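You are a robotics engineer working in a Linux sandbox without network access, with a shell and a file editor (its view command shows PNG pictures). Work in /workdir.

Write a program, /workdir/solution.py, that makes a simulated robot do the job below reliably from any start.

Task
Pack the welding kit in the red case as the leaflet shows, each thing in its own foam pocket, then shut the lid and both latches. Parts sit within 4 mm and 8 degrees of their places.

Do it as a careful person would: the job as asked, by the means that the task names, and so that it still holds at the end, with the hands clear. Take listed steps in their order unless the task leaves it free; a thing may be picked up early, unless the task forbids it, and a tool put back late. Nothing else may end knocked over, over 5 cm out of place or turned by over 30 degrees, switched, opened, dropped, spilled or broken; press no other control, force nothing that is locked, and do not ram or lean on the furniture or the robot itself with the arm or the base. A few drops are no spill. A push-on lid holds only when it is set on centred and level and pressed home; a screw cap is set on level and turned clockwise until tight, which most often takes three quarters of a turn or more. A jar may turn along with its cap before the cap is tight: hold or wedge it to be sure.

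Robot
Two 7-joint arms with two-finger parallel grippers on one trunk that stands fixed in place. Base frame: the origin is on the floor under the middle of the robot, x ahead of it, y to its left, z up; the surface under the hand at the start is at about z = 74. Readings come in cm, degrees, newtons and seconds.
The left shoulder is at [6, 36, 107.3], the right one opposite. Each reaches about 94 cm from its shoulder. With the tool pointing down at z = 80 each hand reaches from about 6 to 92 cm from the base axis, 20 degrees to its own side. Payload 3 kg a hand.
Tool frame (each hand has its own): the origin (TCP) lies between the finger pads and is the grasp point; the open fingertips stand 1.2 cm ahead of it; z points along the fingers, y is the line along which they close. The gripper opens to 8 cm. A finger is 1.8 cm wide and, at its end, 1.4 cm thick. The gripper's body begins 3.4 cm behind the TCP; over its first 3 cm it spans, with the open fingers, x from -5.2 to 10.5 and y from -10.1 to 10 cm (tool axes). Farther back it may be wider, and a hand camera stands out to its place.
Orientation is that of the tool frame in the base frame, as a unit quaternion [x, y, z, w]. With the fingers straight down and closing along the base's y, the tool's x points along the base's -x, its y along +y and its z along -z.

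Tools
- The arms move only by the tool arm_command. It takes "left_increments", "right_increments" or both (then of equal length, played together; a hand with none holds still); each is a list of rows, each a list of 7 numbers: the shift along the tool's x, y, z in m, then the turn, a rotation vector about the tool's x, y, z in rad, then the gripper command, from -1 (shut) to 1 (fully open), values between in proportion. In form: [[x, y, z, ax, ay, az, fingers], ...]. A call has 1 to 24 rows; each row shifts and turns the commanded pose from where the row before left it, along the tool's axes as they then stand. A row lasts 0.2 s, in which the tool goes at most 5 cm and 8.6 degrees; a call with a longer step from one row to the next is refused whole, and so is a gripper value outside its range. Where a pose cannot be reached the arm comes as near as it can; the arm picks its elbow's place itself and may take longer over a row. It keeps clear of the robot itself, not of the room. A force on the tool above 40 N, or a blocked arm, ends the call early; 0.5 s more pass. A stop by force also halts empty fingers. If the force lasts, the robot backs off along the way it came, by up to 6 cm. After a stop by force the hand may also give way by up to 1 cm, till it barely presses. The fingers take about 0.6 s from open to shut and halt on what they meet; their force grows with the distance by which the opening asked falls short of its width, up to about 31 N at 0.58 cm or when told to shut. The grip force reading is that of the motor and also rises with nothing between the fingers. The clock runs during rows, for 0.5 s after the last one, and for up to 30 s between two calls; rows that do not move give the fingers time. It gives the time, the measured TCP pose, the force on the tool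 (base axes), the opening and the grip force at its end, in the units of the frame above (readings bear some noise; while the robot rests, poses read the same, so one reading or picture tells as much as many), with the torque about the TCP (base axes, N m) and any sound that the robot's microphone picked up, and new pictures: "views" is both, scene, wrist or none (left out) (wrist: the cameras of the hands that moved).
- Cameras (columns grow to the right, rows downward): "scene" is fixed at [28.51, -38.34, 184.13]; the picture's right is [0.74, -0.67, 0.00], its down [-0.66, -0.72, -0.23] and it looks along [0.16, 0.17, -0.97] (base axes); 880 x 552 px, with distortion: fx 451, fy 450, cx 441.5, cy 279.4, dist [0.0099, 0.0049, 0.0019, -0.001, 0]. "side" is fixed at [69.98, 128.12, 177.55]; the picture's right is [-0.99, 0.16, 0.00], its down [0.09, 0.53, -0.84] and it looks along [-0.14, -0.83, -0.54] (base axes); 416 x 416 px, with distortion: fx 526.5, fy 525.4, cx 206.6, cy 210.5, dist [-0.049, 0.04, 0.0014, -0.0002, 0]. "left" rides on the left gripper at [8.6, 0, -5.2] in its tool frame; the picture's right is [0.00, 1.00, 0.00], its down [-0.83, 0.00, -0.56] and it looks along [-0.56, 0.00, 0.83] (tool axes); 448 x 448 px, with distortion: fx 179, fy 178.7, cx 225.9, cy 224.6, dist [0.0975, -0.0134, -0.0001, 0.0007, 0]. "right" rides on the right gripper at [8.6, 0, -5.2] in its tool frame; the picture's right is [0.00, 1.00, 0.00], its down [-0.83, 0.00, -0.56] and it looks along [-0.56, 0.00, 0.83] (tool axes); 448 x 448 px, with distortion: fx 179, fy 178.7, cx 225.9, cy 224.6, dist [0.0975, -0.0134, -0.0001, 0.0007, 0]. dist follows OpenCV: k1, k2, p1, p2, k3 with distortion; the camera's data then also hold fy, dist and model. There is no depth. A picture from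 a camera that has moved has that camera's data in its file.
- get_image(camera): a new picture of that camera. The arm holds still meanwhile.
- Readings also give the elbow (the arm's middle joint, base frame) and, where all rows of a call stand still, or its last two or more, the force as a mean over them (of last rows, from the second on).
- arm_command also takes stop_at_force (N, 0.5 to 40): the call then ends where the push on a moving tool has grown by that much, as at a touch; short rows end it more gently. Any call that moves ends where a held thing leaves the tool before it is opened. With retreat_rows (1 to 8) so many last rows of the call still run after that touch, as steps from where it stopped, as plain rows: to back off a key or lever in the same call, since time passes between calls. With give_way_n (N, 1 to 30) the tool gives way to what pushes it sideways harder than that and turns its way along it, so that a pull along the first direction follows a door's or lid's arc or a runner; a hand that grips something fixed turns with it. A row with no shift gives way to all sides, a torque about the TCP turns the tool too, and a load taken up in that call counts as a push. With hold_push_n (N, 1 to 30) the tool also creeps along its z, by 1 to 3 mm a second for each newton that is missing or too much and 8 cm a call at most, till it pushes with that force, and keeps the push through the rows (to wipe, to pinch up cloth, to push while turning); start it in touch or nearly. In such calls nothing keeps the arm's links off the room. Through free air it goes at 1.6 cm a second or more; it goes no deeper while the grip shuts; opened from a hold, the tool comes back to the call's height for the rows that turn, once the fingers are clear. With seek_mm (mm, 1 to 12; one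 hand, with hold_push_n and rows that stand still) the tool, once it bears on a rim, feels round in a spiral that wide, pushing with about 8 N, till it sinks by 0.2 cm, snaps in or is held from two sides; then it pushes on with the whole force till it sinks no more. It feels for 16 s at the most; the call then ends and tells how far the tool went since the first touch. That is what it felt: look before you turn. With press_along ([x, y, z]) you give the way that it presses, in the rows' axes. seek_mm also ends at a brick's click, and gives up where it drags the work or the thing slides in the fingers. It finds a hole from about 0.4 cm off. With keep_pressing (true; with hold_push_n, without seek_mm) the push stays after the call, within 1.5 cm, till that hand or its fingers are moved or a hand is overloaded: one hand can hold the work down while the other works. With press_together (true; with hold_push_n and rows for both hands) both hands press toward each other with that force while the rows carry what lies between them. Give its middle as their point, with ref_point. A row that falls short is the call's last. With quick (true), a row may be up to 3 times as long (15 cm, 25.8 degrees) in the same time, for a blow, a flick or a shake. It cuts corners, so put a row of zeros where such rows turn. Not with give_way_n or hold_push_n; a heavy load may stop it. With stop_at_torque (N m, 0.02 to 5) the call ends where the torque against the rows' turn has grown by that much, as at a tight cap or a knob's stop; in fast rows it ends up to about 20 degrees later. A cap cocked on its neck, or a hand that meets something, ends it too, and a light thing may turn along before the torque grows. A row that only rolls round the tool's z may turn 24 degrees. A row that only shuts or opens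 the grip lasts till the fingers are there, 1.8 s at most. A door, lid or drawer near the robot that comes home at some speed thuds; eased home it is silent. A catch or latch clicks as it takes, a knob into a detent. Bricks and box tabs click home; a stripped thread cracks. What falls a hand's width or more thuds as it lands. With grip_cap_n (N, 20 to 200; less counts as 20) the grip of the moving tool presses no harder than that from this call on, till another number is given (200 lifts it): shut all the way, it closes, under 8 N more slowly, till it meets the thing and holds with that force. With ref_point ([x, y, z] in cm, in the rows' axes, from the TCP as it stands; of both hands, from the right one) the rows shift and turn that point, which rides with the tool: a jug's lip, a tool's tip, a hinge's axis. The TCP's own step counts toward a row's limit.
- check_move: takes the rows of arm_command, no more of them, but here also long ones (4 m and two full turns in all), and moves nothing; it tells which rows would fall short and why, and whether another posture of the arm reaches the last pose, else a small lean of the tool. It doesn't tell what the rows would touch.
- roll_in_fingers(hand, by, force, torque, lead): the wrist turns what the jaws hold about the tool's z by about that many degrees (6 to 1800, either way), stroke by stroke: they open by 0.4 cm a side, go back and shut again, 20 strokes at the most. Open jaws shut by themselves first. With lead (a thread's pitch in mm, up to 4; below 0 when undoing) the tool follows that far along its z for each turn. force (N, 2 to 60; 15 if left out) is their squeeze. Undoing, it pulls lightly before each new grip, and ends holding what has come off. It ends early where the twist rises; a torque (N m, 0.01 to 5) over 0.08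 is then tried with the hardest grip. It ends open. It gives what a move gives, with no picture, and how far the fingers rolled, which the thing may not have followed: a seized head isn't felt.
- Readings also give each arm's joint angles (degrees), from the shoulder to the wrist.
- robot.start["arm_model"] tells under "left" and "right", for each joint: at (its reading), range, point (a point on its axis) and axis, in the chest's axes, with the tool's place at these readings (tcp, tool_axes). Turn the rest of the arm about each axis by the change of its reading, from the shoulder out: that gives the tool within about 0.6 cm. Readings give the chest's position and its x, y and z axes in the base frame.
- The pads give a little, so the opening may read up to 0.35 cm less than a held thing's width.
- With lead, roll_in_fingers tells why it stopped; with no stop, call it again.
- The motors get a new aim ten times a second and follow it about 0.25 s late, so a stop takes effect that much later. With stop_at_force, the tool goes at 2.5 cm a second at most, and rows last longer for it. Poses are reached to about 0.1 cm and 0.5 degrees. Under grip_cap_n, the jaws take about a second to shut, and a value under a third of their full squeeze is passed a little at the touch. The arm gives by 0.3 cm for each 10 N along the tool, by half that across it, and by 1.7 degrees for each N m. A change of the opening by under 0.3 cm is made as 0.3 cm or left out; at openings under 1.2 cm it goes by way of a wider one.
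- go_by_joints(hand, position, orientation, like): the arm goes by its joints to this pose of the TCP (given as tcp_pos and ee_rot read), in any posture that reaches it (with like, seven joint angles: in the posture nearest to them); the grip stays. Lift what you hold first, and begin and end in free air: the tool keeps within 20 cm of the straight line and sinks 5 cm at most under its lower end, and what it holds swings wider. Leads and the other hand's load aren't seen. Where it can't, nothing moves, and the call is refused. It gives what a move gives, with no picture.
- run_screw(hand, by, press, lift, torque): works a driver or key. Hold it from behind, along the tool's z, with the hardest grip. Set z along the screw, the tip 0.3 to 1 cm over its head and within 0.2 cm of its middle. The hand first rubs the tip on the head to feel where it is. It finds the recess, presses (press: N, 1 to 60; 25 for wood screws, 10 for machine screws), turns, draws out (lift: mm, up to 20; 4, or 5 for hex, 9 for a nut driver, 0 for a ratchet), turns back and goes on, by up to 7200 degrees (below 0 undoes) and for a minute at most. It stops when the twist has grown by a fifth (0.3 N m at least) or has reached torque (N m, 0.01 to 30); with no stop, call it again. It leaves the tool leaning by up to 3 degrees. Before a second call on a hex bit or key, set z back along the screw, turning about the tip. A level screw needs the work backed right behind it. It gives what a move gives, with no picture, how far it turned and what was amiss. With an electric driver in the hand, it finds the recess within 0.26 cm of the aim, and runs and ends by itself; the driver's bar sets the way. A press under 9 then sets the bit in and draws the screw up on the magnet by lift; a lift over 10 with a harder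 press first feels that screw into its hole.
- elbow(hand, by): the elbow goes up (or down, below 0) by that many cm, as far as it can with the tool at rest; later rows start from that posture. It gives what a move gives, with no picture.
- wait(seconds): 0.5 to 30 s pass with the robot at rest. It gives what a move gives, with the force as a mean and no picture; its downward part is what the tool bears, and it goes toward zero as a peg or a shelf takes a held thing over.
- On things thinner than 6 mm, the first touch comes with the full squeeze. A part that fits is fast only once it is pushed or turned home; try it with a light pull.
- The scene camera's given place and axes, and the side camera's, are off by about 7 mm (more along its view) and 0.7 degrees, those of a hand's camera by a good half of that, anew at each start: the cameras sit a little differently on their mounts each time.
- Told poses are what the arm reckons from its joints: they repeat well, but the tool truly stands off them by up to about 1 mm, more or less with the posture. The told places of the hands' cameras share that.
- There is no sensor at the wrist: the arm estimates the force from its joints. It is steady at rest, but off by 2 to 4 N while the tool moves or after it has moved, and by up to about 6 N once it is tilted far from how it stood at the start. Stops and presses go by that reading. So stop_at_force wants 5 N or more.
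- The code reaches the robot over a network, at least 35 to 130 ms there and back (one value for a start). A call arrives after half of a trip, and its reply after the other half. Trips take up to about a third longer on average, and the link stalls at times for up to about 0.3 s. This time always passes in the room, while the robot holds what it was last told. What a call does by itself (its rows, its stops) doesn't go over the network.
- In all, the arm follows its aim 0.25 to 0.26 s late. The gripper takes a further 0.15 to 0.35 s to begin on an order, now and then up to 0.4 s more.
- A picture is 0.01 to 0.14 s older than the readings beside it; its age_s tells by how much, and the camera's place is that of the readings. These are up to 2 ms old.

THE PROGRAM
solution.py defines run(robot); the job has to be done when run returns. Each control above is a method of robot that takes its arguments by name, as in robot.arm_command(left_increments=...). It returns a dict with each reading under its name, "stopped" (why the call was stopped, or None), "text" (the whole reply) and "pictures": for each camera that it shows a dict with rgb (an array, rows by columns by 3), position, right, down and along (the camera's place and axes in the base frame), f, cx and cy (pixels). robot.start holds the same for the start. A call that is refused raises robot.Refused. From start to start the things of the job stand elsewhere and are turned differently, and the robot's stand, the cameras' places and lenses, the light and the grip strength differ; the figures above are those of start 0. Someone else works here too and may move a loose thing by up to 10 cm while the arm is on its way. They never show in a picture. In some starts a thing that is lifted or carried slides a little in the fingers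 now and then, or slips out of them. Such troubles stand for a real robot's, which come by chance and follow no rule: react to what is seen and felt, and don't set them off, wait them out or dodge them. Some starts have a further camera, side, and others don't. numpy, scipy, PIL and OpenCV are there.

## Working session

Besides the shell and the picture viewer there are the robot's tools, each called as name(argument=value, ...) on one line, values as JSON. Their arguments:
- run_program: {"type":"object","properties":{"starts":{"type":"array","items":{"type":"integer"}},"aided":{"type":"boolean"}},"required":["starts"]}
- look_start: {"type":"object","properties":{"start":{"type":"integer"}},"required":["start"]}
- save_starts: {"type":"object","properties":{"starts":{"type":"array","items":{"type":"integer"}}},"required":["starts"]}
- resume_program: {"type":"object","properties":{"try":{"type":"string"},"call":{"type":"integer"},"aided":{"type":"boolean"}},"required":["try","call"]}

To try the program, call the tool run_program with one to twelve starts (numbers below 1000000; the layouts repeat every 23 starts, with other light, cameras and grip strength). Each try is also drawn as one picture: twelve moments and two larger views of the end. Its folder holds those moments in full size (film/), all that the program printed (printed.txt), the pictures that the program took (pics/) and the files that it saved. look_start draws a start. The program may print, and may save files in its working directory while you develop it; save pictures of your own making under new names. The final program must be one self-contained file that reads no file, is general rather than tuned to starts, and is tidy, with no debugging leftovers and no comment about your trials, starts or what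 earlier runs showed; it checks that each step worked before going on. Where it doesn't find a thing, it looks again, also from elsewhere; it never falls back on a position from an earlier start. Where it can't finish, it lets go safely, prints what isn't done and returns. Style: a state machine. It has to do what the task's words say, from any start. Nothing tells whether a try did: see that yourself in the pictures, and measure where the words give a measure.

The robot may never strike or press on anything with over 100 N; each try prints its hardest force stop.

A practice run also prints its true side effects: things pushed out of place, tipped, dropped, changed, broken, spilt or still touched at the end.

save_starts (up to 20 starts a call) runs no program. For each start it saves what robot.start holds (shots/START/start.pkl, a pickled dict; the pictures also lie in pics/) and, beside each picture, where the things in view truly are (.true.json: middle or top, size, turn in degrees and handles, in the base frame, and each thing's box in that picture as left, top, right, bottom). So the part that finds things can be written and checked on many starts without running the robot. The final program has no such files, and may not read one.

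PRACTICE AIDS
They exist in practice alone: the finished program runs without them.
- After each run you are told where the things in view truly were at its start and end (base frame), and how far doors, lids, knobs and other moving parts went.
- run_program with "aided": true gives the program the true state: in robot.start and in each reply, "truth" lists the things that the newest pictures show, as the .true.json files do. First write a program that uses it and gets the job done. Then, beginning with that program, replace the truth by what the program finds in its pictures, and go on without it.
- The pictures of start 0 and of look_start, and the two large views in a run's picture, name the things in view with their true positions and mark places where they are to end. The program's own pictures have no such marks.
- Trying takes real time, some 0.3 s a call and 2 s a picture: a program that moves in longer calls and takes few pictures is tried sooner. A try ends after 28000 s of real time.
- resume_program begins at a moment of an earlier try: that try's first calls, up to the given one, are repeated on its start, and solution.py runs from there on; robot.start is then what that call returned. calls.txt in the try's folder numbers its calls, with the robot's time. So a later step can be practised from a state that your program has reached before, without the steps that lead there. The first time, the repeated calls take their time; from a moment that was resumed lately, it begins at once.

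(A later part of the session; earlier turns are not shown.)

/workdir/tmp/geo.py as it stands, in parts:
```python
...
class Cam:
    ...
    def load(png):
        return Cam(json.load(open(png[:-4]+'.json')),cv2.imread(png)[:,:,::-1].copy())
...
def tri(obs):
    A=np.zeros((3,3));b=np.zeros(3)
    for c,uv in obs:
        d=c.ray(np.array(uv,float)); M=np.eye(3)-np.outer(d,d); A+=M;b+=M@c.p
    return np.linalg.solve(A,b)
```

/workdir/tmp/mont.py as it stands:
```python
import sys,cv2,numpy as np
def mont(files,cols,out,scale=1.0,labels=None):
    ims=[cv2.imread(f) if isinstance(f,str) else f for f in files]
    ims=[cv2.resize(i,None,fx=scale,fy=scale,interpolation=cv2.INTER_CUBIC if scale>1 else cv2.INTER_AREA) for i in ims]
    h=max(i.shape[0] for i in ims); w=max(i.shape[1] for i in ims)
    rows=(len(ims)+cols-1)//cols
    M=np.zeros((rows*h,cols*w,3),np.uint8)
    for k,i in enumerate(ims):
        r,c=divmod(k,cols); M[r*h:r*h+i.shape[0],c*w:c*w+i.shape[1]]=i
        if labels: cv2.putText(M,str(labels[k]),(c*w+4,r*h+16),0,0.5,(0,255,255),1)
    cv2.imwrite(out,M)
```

View /workdir/tmp/a.png

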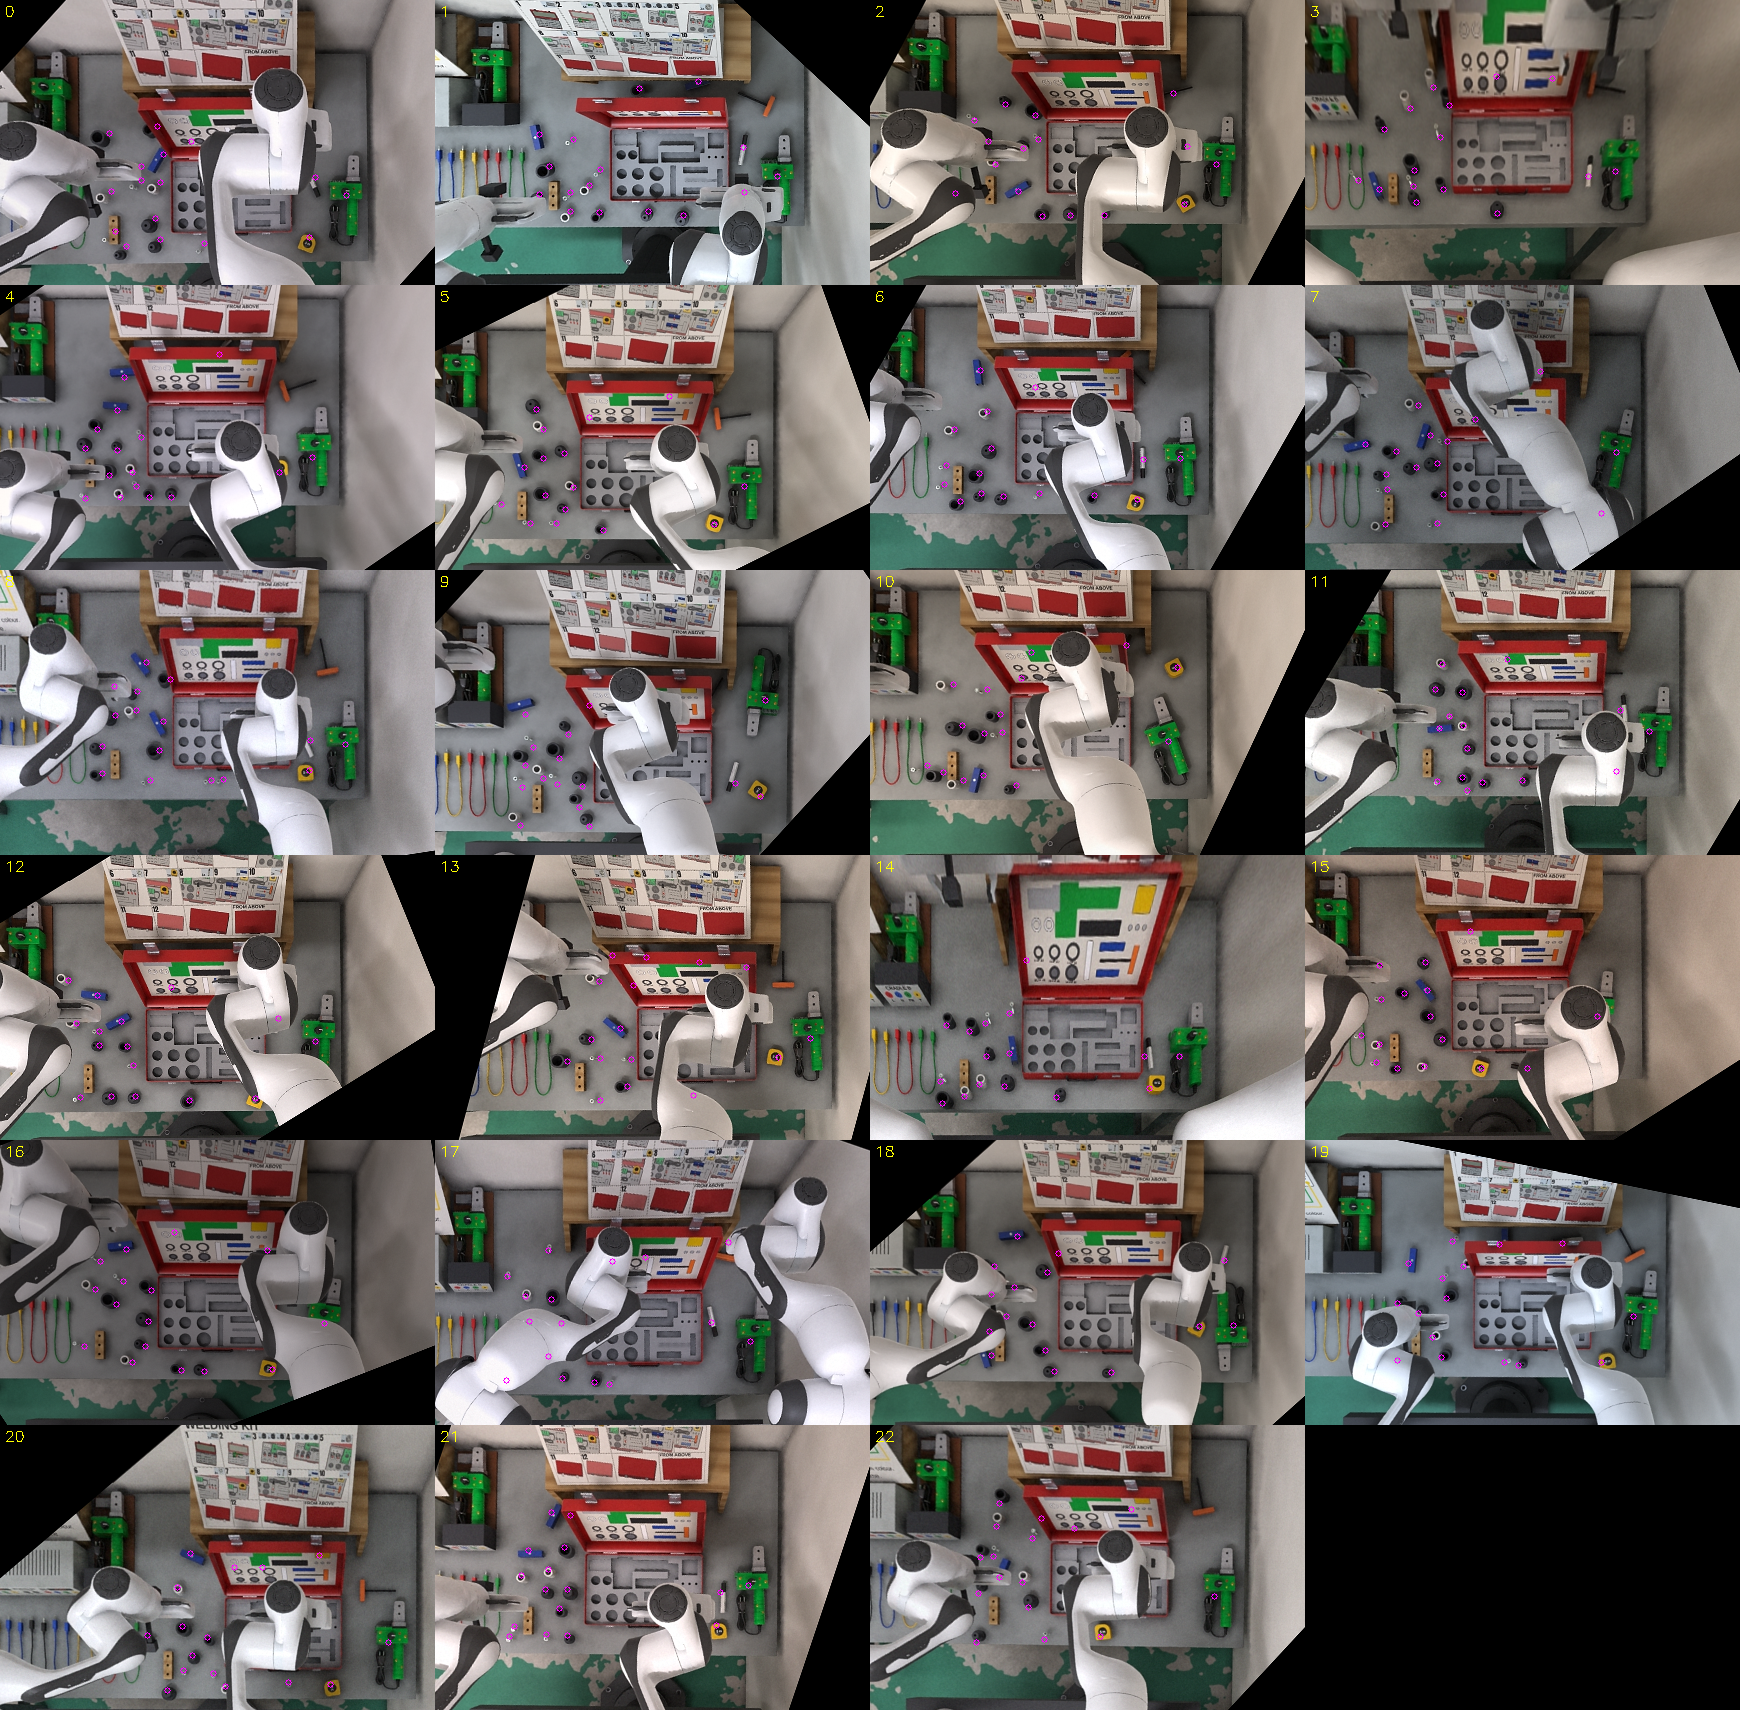

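View /workdir/tmp/b.png

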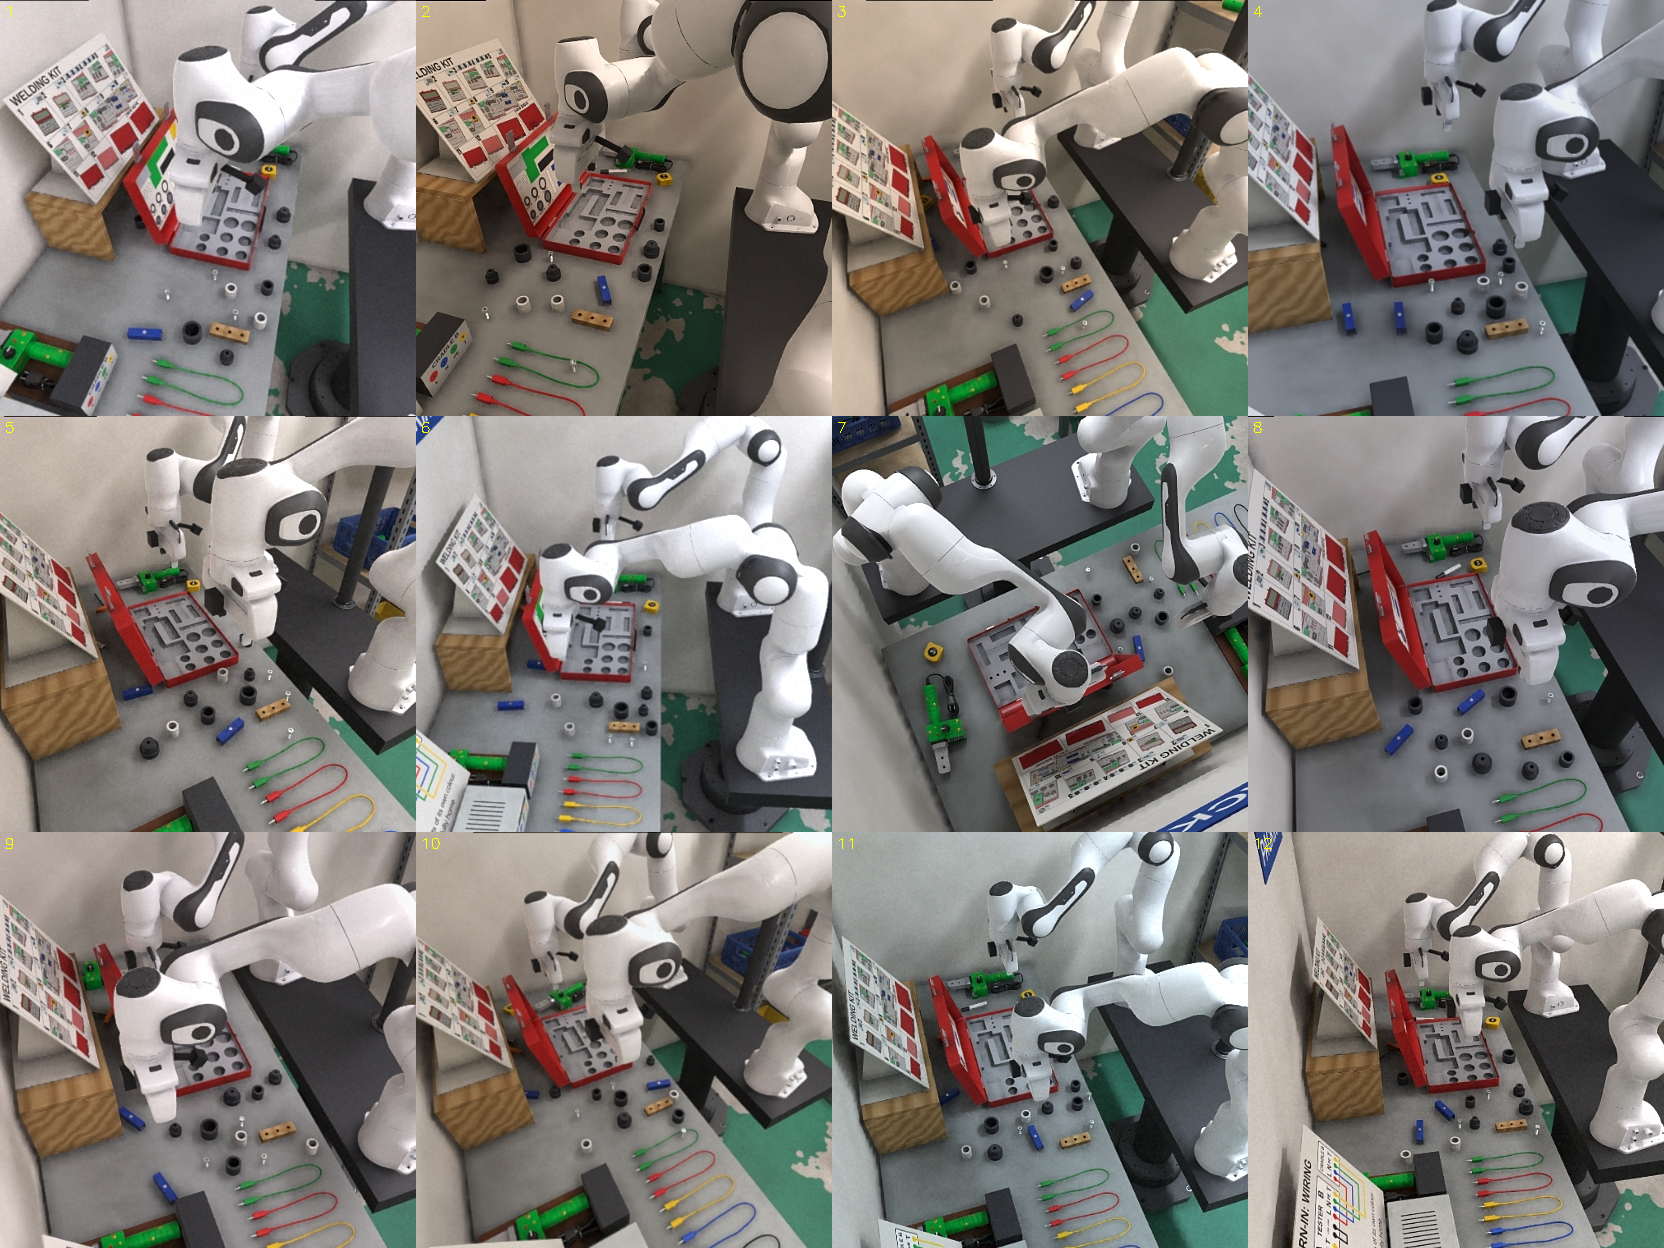

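```bash
cd /workdir; mkdir -p dev; cat > dev/xlib.py <<'E'
import numpy as np, cv2, json, pickle, time
from scipy.spatial.transform import Rotation as Rot
DOWN=np.array([[-1.,0,0],[0,1,0],[0,0,-1]])
def rz(d): return Rot.from_euler('z',d,degrees=True).as_matrix()
def ry(d): return Rot.from_euler('y',d,degrees=True).as_matrix()
def rx(d): return Rot.from_euler('x',d,degrees=True).as_matrix()
class X:
    def __init__(s,robot):
        s.r=robot; s.last=dict(robot.start); s.g={h:(robot.start[h+'_width']/4-1) for h in('left','right')}
    def pose(s,h):
        return np.array(s.last[h+'_tcp_pos'],float),Rot.from_quat(s.last[h+'_ee_rot']).as_matrix()
    def rows(s,h,wps,step=4.8,ang=8.2):
        p,R=s.pose(h); out=[]
        for w in wps:
            q=p if w[0] is None else np.array(w[0],float); S=R if w[1] is None else w[1]
            if len(w)>2 and w[2] is not None: s.g[h]=w[2]
            rv=Rot.from_matrix(R.T@S).as_rotvec()
            n=max(1,int(np.ceil(max(np.linalg.norm(q-p)/step,np.degrees(np.linalg.norm(rv))/ang))))
            for k in range(n):
                Rk=R@Rot.from_rotvec(rv*k/n).as_matrix()
                out.append(list(Rk.T@(q-p)/n/100)+list(rv/n)+[float(np.clip(s.g[h],-1,1))])
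            p,R=q,S
        return out
    def go(s,h,*wps,views=None,step=4.8,ang=8.2,say=True,**kw):
        rows=s.rows(h,wps,step,ang)
        while rows:
            a,rows=rows[:24],rows[24:]
            k=dict(kw)
            if views and not rows: k['views']=views
            r=s.r.arm_command(**{h+'_increments':a},**k); s.last.update(r)
            if r['stopped']: break
        if say: s.say(h,r)
        return r
    def say(s,h,r):
        print(f"t{r['time']:.1f}",h,r[h+'_tcp_pos'],r[h+'_ee_rot'],'F',r[h+'_contact_force'],'w',r[h+'_width'],r[h+'_gripper_force'],'q',r[h+'_joint angles'],r['stopped'] or '',r.get('sound',''))
E
cat > dev/e1.py <<'E'
def run(robot):
    x=X(robot)
    x.go('left',([45,45,115],DOWN))
    x.go('right',([45,-35,118],DOWN))
    r=x.go('right',([55,-20,125],ry(-25)@DOWN),views='wrist')
    print(r['text']); print([k for k in r])
    for y in (-18,-5,8):
        x.go('right',([74,y,121],ry(-25)@DOWN),views='wrist')
    for y in (8,-5,-18):
        x.go('right',([70,y,109],ry(-25)@DOWN),views='wrist')
    x.go('right',([50,-10,110],DOWN))
    x.go('right',([50,-10,100],ry(-25)@DOWN),views='wrist')
    x.go('right',([46,-10,100],ry(30)@DOWN),views='wrist')
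    x.go('right',([48,-10,92],ry(0)@DOWN),views='wrist')
    x.go('right',([45,-35,110],DOWN))
    x.go('right',([25,-45,110],DOWN),views='scene')
E
cat dev/xlib.py dev/e1.py > solution.py
python3 - <<'E'
import sys; sys.path.insert(0,'/workdir/tmp')
from geo import *
a=Cam.load('/workdir/shots/12/pics/000_scene.png'); b=Cam.load('/workdir/shots/12/pics/000_side.png')
print(tri([(a,(420,121)),(b,(92,243))]), tri([(a,(774,77)),(b,(68,86))]), tri([(a,(652,240)),(b,(111,155))]))
E
```

```text
[80.84752146 13.17003926 85.73679103] [ 88.61438058 -30.62163377 120.09625229] [ 76.34746457 -31.04555737  91.6207175 ]
```

run_program(starts=[12], aided=true)

```text
start 12: the program ran to its end; ended at 27 s after 15 calls; force stops 0; side effects: none; picture: runs/004_start12/film.png
truly, at the start (base frame, cm): finished welder with tied flex middle [47.9, -45.1, 76.9], turned 177.0 degrees; small cup die middle [46.1, 17.6, 75.5], turned -43.0 degrees; small nose die middle [46.6, 26.8, 75.7], turned -76.0 degrees; medium cup die middle [65.9, 2.7, 75.6], turned -102.0 degrees; medium nose die middle [29.5, 14.8, 75.8], turned -57.0 degrees; large cup die middle [28.2, -3.0, 75.7], turned -119.0 degrees; large nose die middle [29.5, 22.9, 75.9], turned -77.0 degrees; die bolt middle [39.8, 15.6, 75.6], turned -143.0 degrees; die bolt middle [51.1, 26.7, 75.6], turned -108.0 degrees; die bolt middle [29.2, 33.2, 75.6], turned 171.0 degrees; white trial coupler middle [68.3, 37.3, 75.7], turned -166.0 degrees; white trial coupler middle [54.0, 34.5, 75.7], turned 6.0 degrees; blue stand foot middle [54.6, 19.6, 75.1], turned 117.0 degrees; blue stand foot middle [63.2, 27.4, 75.1], turned -97.0 degrees; yellow tape measure middle [28.9, -25.0, 75.3], turned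 -111.0 degrees; pipe marker middle [55.5, -32.8, 74.7], turned -103.0 degrees
truly, at the end (base frame, cm): finished welder with tied flex middle [47.9, -45.1, 76.9], turned 177.0 degrees; small cup die middle [46.1, 17.6, 75.5], turned -43.0 degrees; small nose die middle [46.6, 26.8, 75.7], turned -76.0 degrees; medium cup die middle [65.9, 2.7, 75.6], turned -102.0 degrees; medium nose die middle [29.5, 14.8, 75.8], turned -57.0 degrees; large cup die middle [28.2, -3.0, 75.7], turned -119.0 degrees; large nose die middle [29.5, 22.9, 75.9], turned -77.0 degrees; die bolt middle [39.8, 15.6, 75.6], turned -143.0 degrees; die bolt middle [51.1, 26.7, 75.6], turned -108.0 degrees; die bolt middle [29.2, 33.2, 75.6], turned 171.0 degrees; white trial coupler middle [68.3, 37.3, 75.7], turned -166.0 degrees; white trial coupler middle [54.0, 34.5, 75.7], turned 6.0 degrees; blue stand foot middle [54.6, 19.6, 75.1], turned 117.0 degrees; blue stand foot middle [63.2, 27.4, 75.1], turned -97.0 degrees; yellow tape measure middle [28.9, -25.0, 75.3], turned -111.0 degrees; pipe marker middle [55.5, -32.8, 74.7], turned -103.0 degrees
4]
right_contact_force: [-0.6, -0.5, -1.1]
right_ft_torque: [-0.06, -0.02, 0.31]
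right_width: 8.0
right_gripper_force: 0.1
right_joint angles: [6.3, -22.1, 12.0, 122.7, -4.0, 55.5, 20.1]
right_elbow: [1.4, -34.8, 139.6]
right joints allow a turn about the tool's z of: [140.0, -240.0]
chest position: [0.01, -0.05, 107.3]
chest axes: [[1.0, 0.0, 0.0001], [0.0, 1.0, 0.0003], [-0.0001, -0.0003, 1.0]]
['stopped', 'text', 'time', 'left_tcp_pos', 'left_ee_rot', 'left_contact_force', 'left_ft_torque', 'left_width', 'left_gripper_force', 'left_joint angles', 'left_elbow', 'right_tcp_pos', 'right_ee_rot', 'right_contact_force', 'right_ft_torque', 'right_width', 'right_gripper_force', 'right_joint angles', 'right_elbow', "right joints allow a turn about the tool's z of", 'chest position', 'chest axes', 'truth', 'pictures']
t7.0 right [74.08, -17.93, 120.99] [-0.004, 0.976, 0.0, 0.218] F [-0.6, -1.4, -0.1] w 8.0 0.0 q [5.0, 12.3, 12.7, 90.4, -12.0, 53.8, 21.4]  
t9.1 right [73.99, -4.96, 121.06] [0.003, 0.977, 0.002, 0.215] F [-0.9, -0.5, -0.4] w 8.0 0.0 q [15.8, 22.9, 14.5, 74.7, -19.3, 61.9, 34.4]  
t10.6 right [73.92, 7.97, 121.0] [-0.001, 0.976, 0.0, 0.218] F [0.7, 0.2, -0.2] w 8.0 0.0 q [31.3, 46.8, 12.9, 35.3, -25.2, 78.9, 39.0]  
t12.7 right [70.04, 8.02, 108.99] [-0.002, 0.976, 0.0, 0.218] F [0.1, -0.9, -0.5] w 8.0 0.0 q [27.6, 31.8, 12.8, 77.8, -27.4, 53.4, 50.3]  
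t14.6 right [69.91, -4.84, 108.96] [0.0, 0.977, -0.002, 0.214] F [-1.2, 0.5, -0.3] w 8.0 0.0 q [16.9, 18.0, 12.1, 99.1, -22.3, 43.2, 41.5]  
t16.0 right [69.91, -18.09, 108.97] [0.0, 0.976, 0.001, 0.216] F [1.0, 0.0, -0.4] w 8.0 0.1 q [7.1, 8.8, 9.8, 112.7, -14.3, 35.4, 26.3]  
t18.5 right [50.15, -10.02, 109.96] [0.0, 1.0, 0.001, 0.001] F [1.1, 0.7, 0.0] w 8.0 0.1 q [13.5, -7.6, 16.3, 122.7, 2.4, 64.5, 28.7]  
t19.9 right [49.94, -10.0, 100.11] [0.002, 0.976, -0.002, 0.216] F [-1.0, -1.5, 1.0] w 8.0 0.1 q [7.9, -8.1, 23.3, 145.3, -25.8, 22.9, 54.1]  
t22.1 right [45.98, -9.95, 99.94] [-0.002, 0.966, 0.002, -0.259] F [-0.7, -1.3, 0.1] w 8.0 0.0 q [11.7, 8.6, 16.5, 117.1, 11.7, 81.5, 23.9]  
t23.4 right [48.0, -10.07, 91.99] [0.0, 1.0, -0.004, 0.0] F [1.0, -1.1, 2.5] w 8.0 0.0 q [15.0, 4.7, 16.7, 137.9, -2.7, 37.8, 33.7]  
t25.4 right [44.94, -35.04, 109.85] [0.0, 1.0, 0.003, 0.001] F [0.8, 0.4, -0.1] w 8.0 0.1 q [1.1, -29.3, 0.1, 143.7, 0.5, 65.5, 1.0]  
t27.0 right [25.02, -44.98, 110.01] [-0.001, 1.0, 0.001, 0.002] F [1.1, -0.7, 0.0] w 8.0 0.0 q [-10.1, -71.2, -11.2, 164.8, -10.4, 86.0, -13.1]
```

```bash
cd /workdir; ls runs/004_start12 runs/004_start12/pics | head -80; head -c 1800 runs/004_start12/printed.txt; cat runs/004_start12/calls.txt | head -20; python3 -c "
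import sys,glob; sys.path.insert(0,'tmp')
from mont import *
f=sorted(glob.glob('runs/004_start12/pics/*_right.png'))[1:]
mont(f,4,'tmp/a.png',labels=[x[-13:] for x in f])"
```

```text
runs/004_start12:
calls.txt
film
film.png
pics
printed.txt
solution.py

runs/004_start12/pics:
000_left.json
000_left.png
000_right.json
000_right.png
000_scene.json
000_scene.png
000_side.json
000_side.png
003_right.json
003_right.png
005_right.json
005_right.png
006_right.json
006_right.png
007_right.json
007_right.png
009_right.json
009_right.png
010_right.json
010_right.png
011_right.json
011_right.png
014_right.json
014_right.png
015_right.json
015_right.png
017_right.json
017_right.png
019_scene.json
019_scene.png
t1.8 left [44.93, 45.08, 114.95] [0.001, 1.0, -0.002, 0.001] F [0.5, -0.9, -1.4] w 8.0 0.0 q [-1.5, -29.2, -9.9, 135.7, -4.8, 73.2, -8.9]  
t3.6 right [44.97, -35.0, 118.0] [0.001, 1.0, 0.001, 0.002] F [1.5, 0.0, -1.0] w 8.0 0.1 q [3.7, -31.0, -1.9, 133.1, -0.8, 77.7, 2.4]  
t5.2 right [55.01, -20.02, 124.98] [0.001, 0.977, -0.002, 0.214] F [-0.6, -0.5, -1.1] w 8.0 0.1 q [6.3, -22.1, 12.0, 122.7, -4.0, 55.5, 20.1]  
time: 5.2
left_tcp_pos: [44.95, 44.97, 115.02]
left_ee_rot: [0.0, 1.0, 0.0, 0.0]
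left_contact_force: [-1.1, 0.2, -1.6]
left_ft_torque: [0.16, -0.2, -0.16]
left_width: 8.0
left_gripper_force: 0.0
left_joint angles: [-1.5, -29.2, -9.7, 135.6, -4.9, 73.3, -8.6]
left_elbow: [-2.29, 37.19, 138.89]
right_tcp_pos: [55.01, -20.02, 124.98]
right_ee_rot: [0.001, 0.977, -0.002, 0.214]
right_contact_force: [-0.6, -0.5, -1.1]
right_ft_torque: [-0.06, -0.02, 0.31]
right_width: 8.0
right_gripper_force: 0.1
right_joint angles: [6.3, -22.1, 12.0, 122.7, -4.0, 55.5, 20.1]
right_elbow: [1.4, -34.8, 139.6]
right joints allow a turn about the tool's z of: [140.0, -240.0]
chest position: [0.01, -0.05, 107.3]
chest axes: [[1.0, 0.0, 0.0001], [0.0, 1.0, 0.0003], [-0.0001, -0.0003, 1.0]]
['stopped', 'text', 'time', 'left_tcp_pos', 'left_ee_rot', 'left_contact_force', 'left_ft_torque', 'left_width', 'left_gripper_force', 'left_joint angles', 'left_elbow', 'right_tcp_pos', 'right_ee_rot', 'right_contact_force', 'right_ft_torque', 'right_width', 'right_gripper_force', 'right_joint angles', 'right_elbow', "right joints allow a turn about the tool's z of", 'chest position', 'chest axes', 'truth', 'pictures']
t7.0 right [74.08, -17.93, 120.99] [-0.004, 0.976, 0.0, 0.218] F [-0.6, -1.4, -0.1] w 8.0 0.0 q [5.0, 12.3, 12.7, 90.4, -12.0, 53.8, 21.4]  
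t9.1 right [73.99, -4.96, 121.06] [0.003,1 1.8 s arm_command
2 3.6 s arm_command
3 5.2 s arm_command
4 7.0 s arm_command
5 9.1 s arm_command
6 10.6 s arm_command
7 12.7 s arm_command
8 14.6 s arm_command
9 16.0 s arm_command
10 18.5 s arm_command
11 19.9 s arm_command
12 22.1 s arm_command
13 23.4 s arm_command
14 25.4 s arm_command
15 27.0 s arm_command
```

View /workdir/tmp/a.png

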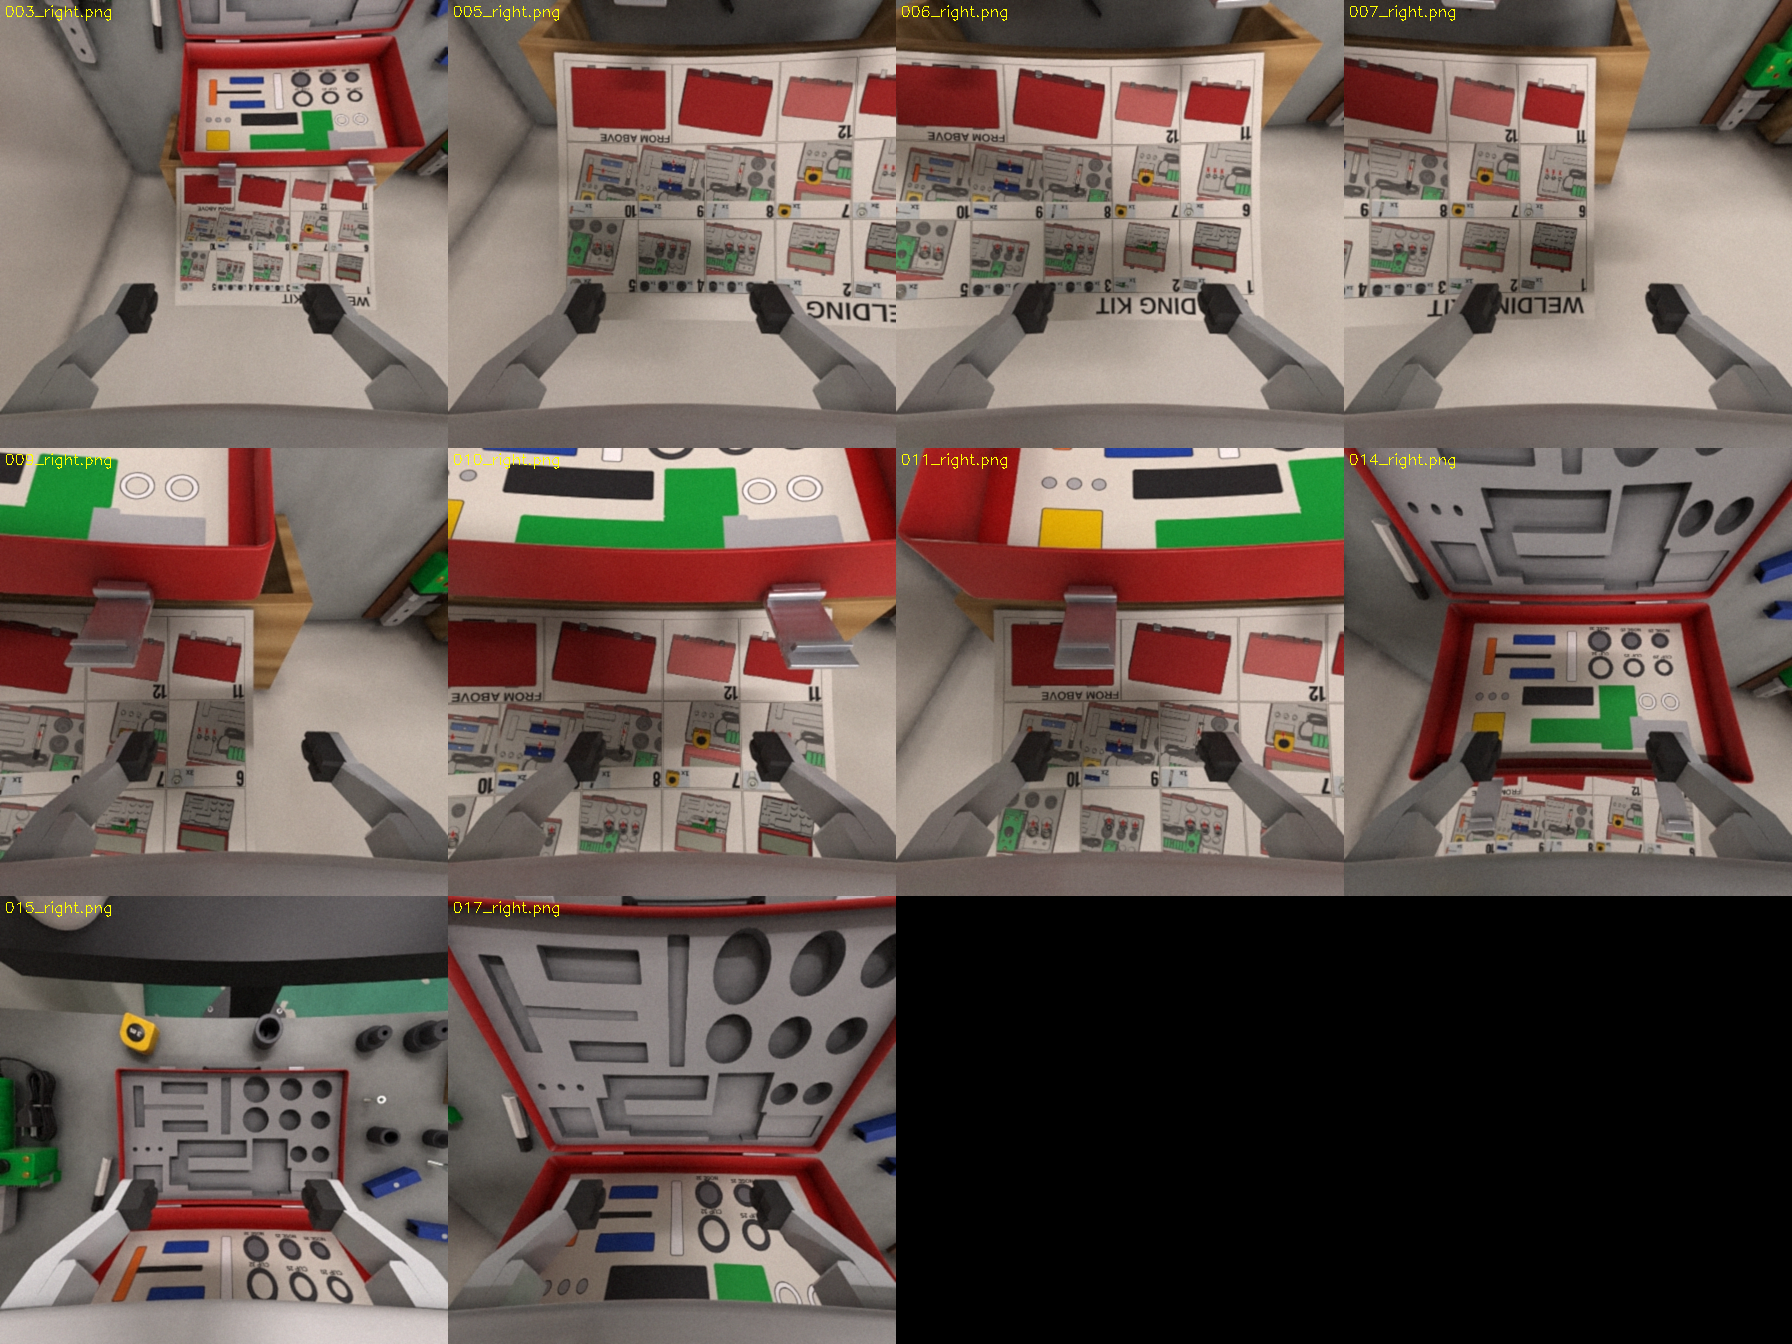

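```bash
cd /workdir; python3 -c "
import sys,glob; sys.path.insert(0,'tmp')
from mont import *
a=cv2.imread('runs/004_start12/pics/006_right.png')[50:320,0:380][::-1,::-1]
cv2.imwrite('tmp/a.png',cv2.resize(a,None,fx=4,fy=4,interpolation=cv2.INTER_LANCZOS4))
"
```

```text
(no output)
```

View /workdir/tmp/a.png

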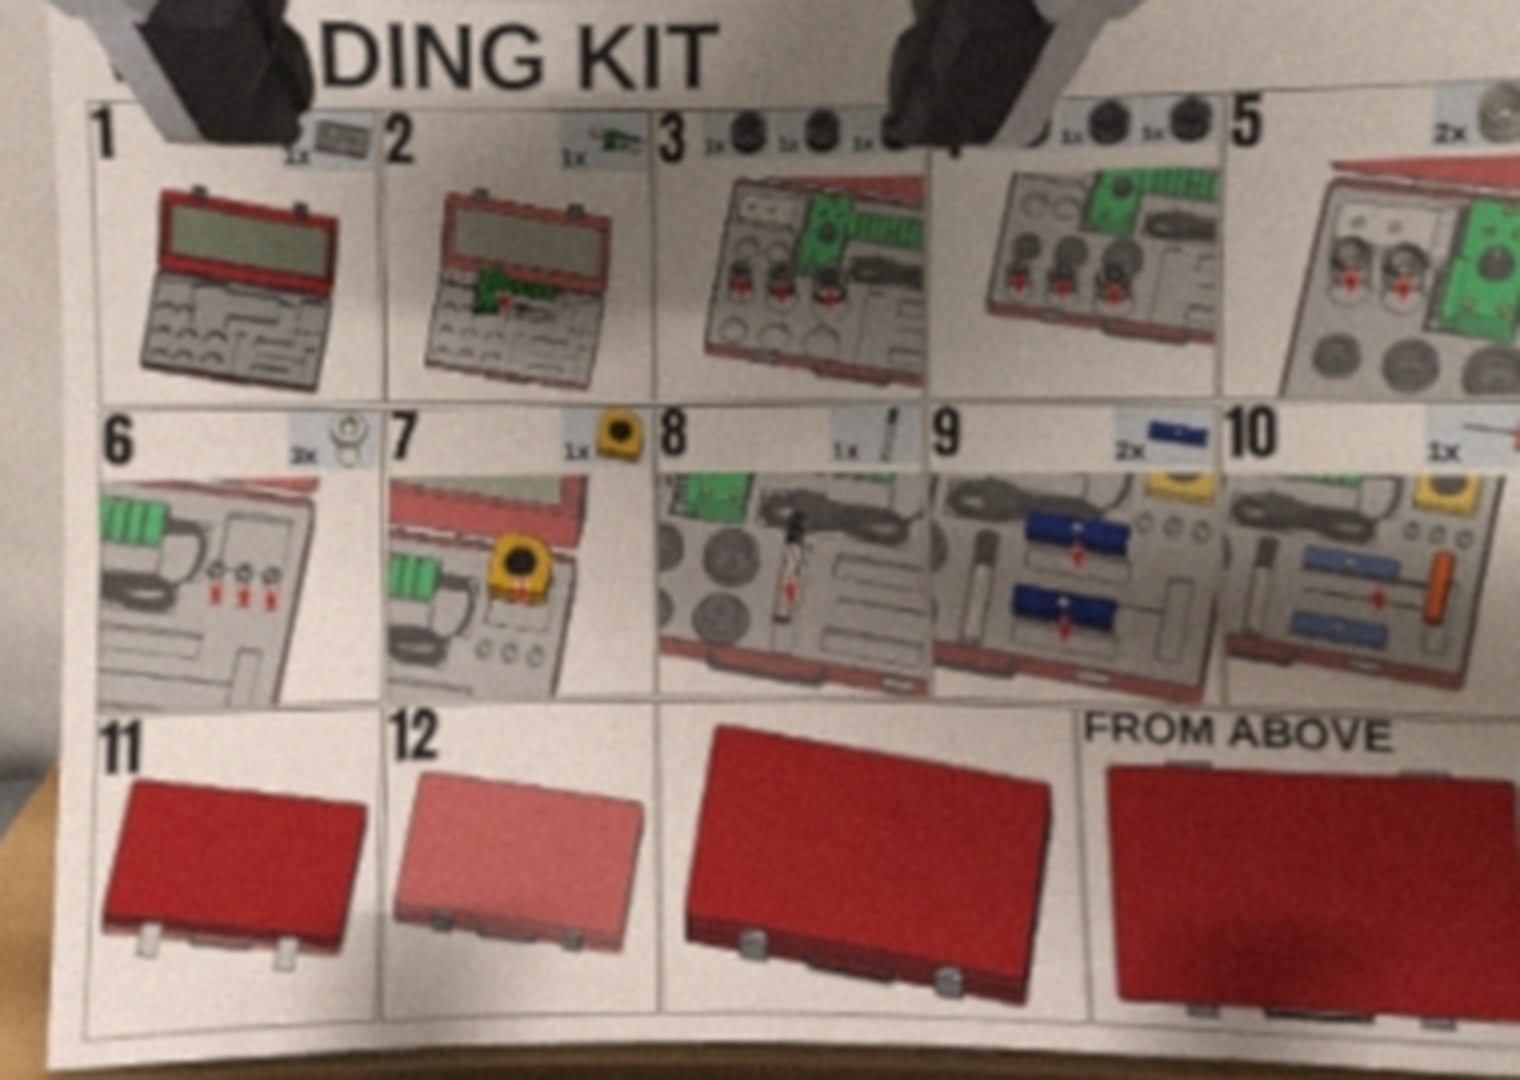

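```bash
cd /workdir; cat >> dev/xlib.py <<'E'
CAMP=np.array([8.6,0,-5.2]); CAMA=np.array([-.5635,0,.8261]); CAMD=np.array([-.8261,0,-.5635])
def ori(yaw=0,tilt=0,roll=0): return rz(yaw)@ry(tilt)@rx(roll)@DOWN
def aim(target,dist,R,up=15):
    a=np.cos(np.radians(up))*CAMA-np.sin(np.radians(up))*CAMD
    return np.array(target,float)-dist*(R@a)-R@CAMP,R
E
cat > dev/e2.py <<'E'
def run(robot):
    x=X(robot)
    x.go('left',([45,45,115],DOWN))
    x.go('right',([45,-25,110],DOWN))
    def v(h,t,d,R,tag,up=15):
        x.go(h,aim(t,d,R,up),views='wrist',say=False); print(tag,x.last[h+'_tcp_pos'],x.last['stopped'],'q',x.last[h+'_joint angles'])
    C=[46,-8,77]
    v('right',C,28,ori(0,20),'foam')
    v('right',[44,-18,77],18,ori(0,15),'foam')
    v('right',[44,0,77],18,ori(0,15),'foam')
    v('right',[50,0,77],18,ori(0,0),'foam')
    v('right',[50,-18,77],18,ori(0,0),'foam')
    v('right',[45,-8,77],24,ori(90,0),'foam')
    v('right',[45,-8,77],24,ori(-90,0),'foam')
    v('right',[42,-8,77],34,ori(-90,15),'foam')
    x.go('right',([45,-25,110],DOWN))
    v('right',[47,-43,77],26,ori(0,18),'welder')
    v('right',[54,-43,77],17,ori(0,15),'welder')
    v('right',[42,-43,77],17,ori(0,15),'welder')
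    v('right',[50,-44,77],24,ori(-90,-10),'welder')
    v('right',[29,-25,76],16,ori(0,18),'tape')
    v('right',[55,-33,75],16,ori(0,5),'marker')
    x.go('right',([55,-38,110],DOWN))
    v('right',[72,-33,76],30,ori(0,-5),'key')
    x.go('right',([55,-25,125],ori(0,-25)))
    x.go('right',([72,-10,115],ori(0,-10)),views='wrist')
    x.go('right',([76,-2,112],ori(0,-15)),views='wrist')
    x.go('right',([76,-14,112],ori(0,-15)),views='wrist')
    x.go('right',([55,-25,125],ori(0,-25)))
    x.go('right',([40,-40,110],DOWN))
    v('left',[46,20,76],16,ori(0,15),'dies')
    v('left',[48,22,76],17,ori(0,-15),'dies')
    v('left',[30,22,76],16,ori(0,15),'dies')
    v('left',[58,27,76],16,ori(0,5),'feet')
    x.go('left',([55,30,100],DOWN))
    x.go('left',([62,24,92],ori(-90,-25)),views='wrist')
    x.go('left',([50,24,90],ori(-90,-35)),views='wrist')
    x.go('left',([45,12,108],ori(-90,-45)))
    x.go('right',([45,-15,108],DOWN))
    robot.get_image(camera='left')
    x.go('right',([45,-15,108],ori(90)))
    robot.get_image(camera='left')
E
cat dev/xlib.py dev/e2.py > solution.py
```

```text
(no output)
```

run_program(starts=[12], aided=true)

```text
start 12: the program ran to its end; ended at 66 s after 37 calls; force stops 0; side effects: none; picture: runs/005_start12/film.png
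truly, at the start (base frame, cm): finished welder with tied flex middle [47.9, -45.1, 76.9], turned 177.0 degrees; small cup die middle [46.1, 17.6, 75.5], turned -43.0 degrees; small nose die middle [46.6, 26.8, 75.7], turned -76.0 degrees; medium cup die middle [65.9, 2.7, 75.6], turned -102.0 degrees; medium nose die middle [29.5, 14.8, 75.8], turned -57.0 degrees; large cup die middle [28.2, -3.0, 75.7], turned -119.0 degrees; large nose die middle [29.5, 22.9, 75.9], turned -77.0 degrees; die bolt middle [39.8, 15.6, 75.6], turned -143.0 degrees; die bolt middle [51.1, 26.7, 75.6], turned -108.0 degrees; die bolt middle [29.2, 33.2, 75.6], turned 171.0 degrees; white trial coupler middle [68.3, 37.3, 75.7], turned -166.0 degrees; white trial coupler middle [54.0, 34.5, 75.7], turned 6.0 degrees; blue stand foot middle [54.6, 19.6, 75.1], turned 117.0 degrees; blue stand foot middle [63.2, 27.4, 75.1], turned -97.0 degrees; yellow tape measure middle [28.9, -25.0, 75.3], turned -111.0 degrees; pipe marker middle [55.5, -32.8, 74.7], turned -103.0 degrees
truly, at the end (base frame, cm): finished welder with tied flex middle [47.9, -45.1, 76.9], turned 177.0 degrees; small cup die middle [46.1, 17.6, 75.5], turned -43.0 degrees; small nose die middle [46.6, 26.8, 75.7], turned -76.0 degrees; medium cup die middle [65.9, 2.7, 75.6], turned -102.0 degrees; medium nose die middle [29.5, 14.8, 75.8], turned -57.0 degrees; large cup die middle [28.2, -3.0, 75.7], turned -119.0 degrees; large nose die middle [29.5, 22.9, 75.9], turned -77.0 degrees; die bolt middle [39.8, 15.6, 75.6], turned -143.0 degrees; die bolt middle [51.1, 26.7, 75.6], turned -108.0 degrees; die bolt middle [29.2, 33.2, 75.6], turned 171.0 degrees; white trial coupler middle [68.3, 37.3, 75.7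], turned -166.0 degrees; white trial coupler middle [54.0, 34.5, 75.7], turned 6.0 degrees; blue stand foot middle [54.6, 19.6, 75.1], turned 117.0 degrees; blue stand foot middle [63.2, 27.4, 75.1], turned -97.0 degrees; yellow tape measure middle [28.9, -25.0, 75.3], turned -111.0 degrees; pipe marker middle [55.5, -32.8, 74.7], turned -103.0 degrees
.24, -24.93, 84.38] None q [-90.6, 8.3, 106.2, 160.6, -4.8, 38.8, 21.1]
marker [59.21, -33.0, 84.39] None q [-124.9, -33.8, 128.3, 124.5, 38.8, 46.0, -23.4]
t33.3 right [54.95, -37.88, 110.04] [0.001, 1.0, -0.002, 0.001] F [-0.6, -0.9, -0.4] w 8.0 0.0 q [-67.5, -23.6, 59.1, 126.1, 21.5, 67.8, -19.0]  
key [63.74, -35.04, 103.25] stopped in row 4 (right hand): the arm was blocked; the commanded pose is now the measured one q [-66.1, 15.5, 70.6, 117.8, -18.9, 55.0, 14.7]
t36.9 right [55.01, -25.17, 125.14] [0.0, 0.976, 0.002, 0.216] F [-0.8, -1.0, -1.9] w 8.0 0.0 q [-47.8, -40.2, 46.5, 123.7, 33.2, 62.4, -12.0]  
t39.5 right [72.0, -10.01, 114.96] [0.0, 0.996, -0.003, 0.087] F [-0.3, -1.1, -0.6] w 8.0 0.2 q [-112.4, -38.2, 114.5, 77.4, 33.2, 75.5, 4.7]  
t40.5 right [75.93, -2.08, 111.89] [0.002, 0.992, 0.002, 0.13] F [-1.0, -0.9, 0.3] w 8.0 0.1 q [-119.3, -49.7, 119.6, 62.1, 39.0, 73.6, 11.2]  
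t42.5 right [76.18, -13.97, 112.07] [-0.001, 0.991, -0.001, 0.131] F [-0.6, -0.9, -1.0] w 8.0 0.1 q [-117.0, -41.2, 115.7, 79.5, 36.9, 66.6, -0.7]  
t44.3 right [55.07, -25.07, 124.9] [-0.003, 0.976, 0.002, 0.216] F [-1.4, -1.0, -0.3] w 8.0 0.2 q [-46.6, -39.3, 46.1, 123.9, 32.1, 61.6, -11.4]  
t46.2 right [39.89, -39.94, 110.11] [0.001, 1.0, 0.0, 0.002] F [0.5, -0.3, 0.1] w 8.0 0.1 q [-44.7, -46.6, 32.0, 149.3, 23.6, 73.8, -28.3]  
dies [51.75, 20.07, 84.69] None q [12.0, 17.8, 6.0, 129.8, 3.5, 46.9, 14.9]
dies [48.06, 22.01, 87.25] None q [18.2, 3.1, -3.4, 155.8, -28.7, 7.4, 42.7]
dies [35.75, 21.91, 84.73] None q [20.4, -2.4, 3.5, 160.0, 10.1, 36.2, 15.2]
feet [62.18, 27.07, 85.29] None q [14.4, 24.7, -5.6, 118.6, 4.8, 42.7, 5.3]
t55.2 left [54.93, 29.95, 99.94] [-0.003, 1.0, 0.002, 0.004] F [0.2, -0.5, -2.3] w 8.0 0.1 q [14.6, -4.4, -7.5, 135.1, -1.0, 48.7, 8.1]  
t58.2 left [61.94, 23.93, 92.0] [0.691, 0.689, -0.155, 0.154] F [-1.9, -0.8, -0.1] w 8.0 0.1 q [8.0, 15.9, -0.9, 122.8, 37.6, 44.7, -110.9]  
t59.4 left [50.02, 24.04, 90.04] [0.673, 0.676, -0.21, 0.212] F [0.2, -0.8, 0.3] w 8.0 0.1 q [4.9, 3.3, 2.3, 144.6, 56.5, 42.6, -129.0]  
t61.0 left [44.94, 12.06, 108.1] [0.654, 0.652, -0.271, 0.27] F [-1.6, -0.4, -0.9] w 8.0 0.0 q [11.2, -21.4, 7.8, 146.0, 58.9, 55.5, -106.8]  
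t62.8 right [44.99, -15.04, 107.95] [0.001, 1.0, -0.003, 0.0] F [0.4, -0.7, -1.3] w 8.0 0.1 q [-41.1, -40.7, 60.1, 134.7, 36.0, 72.4, -0.6]  
t65.7 right [44.98, -14.99, 107.99] [-0.707, 0.707, 0.003, 0.001] F [-0.3, 0.4, -2.1] w 8.0 0.1 q [-23.6, -27.7, 47.1, 136.1, 22.4, 65.4, -79.8]
```

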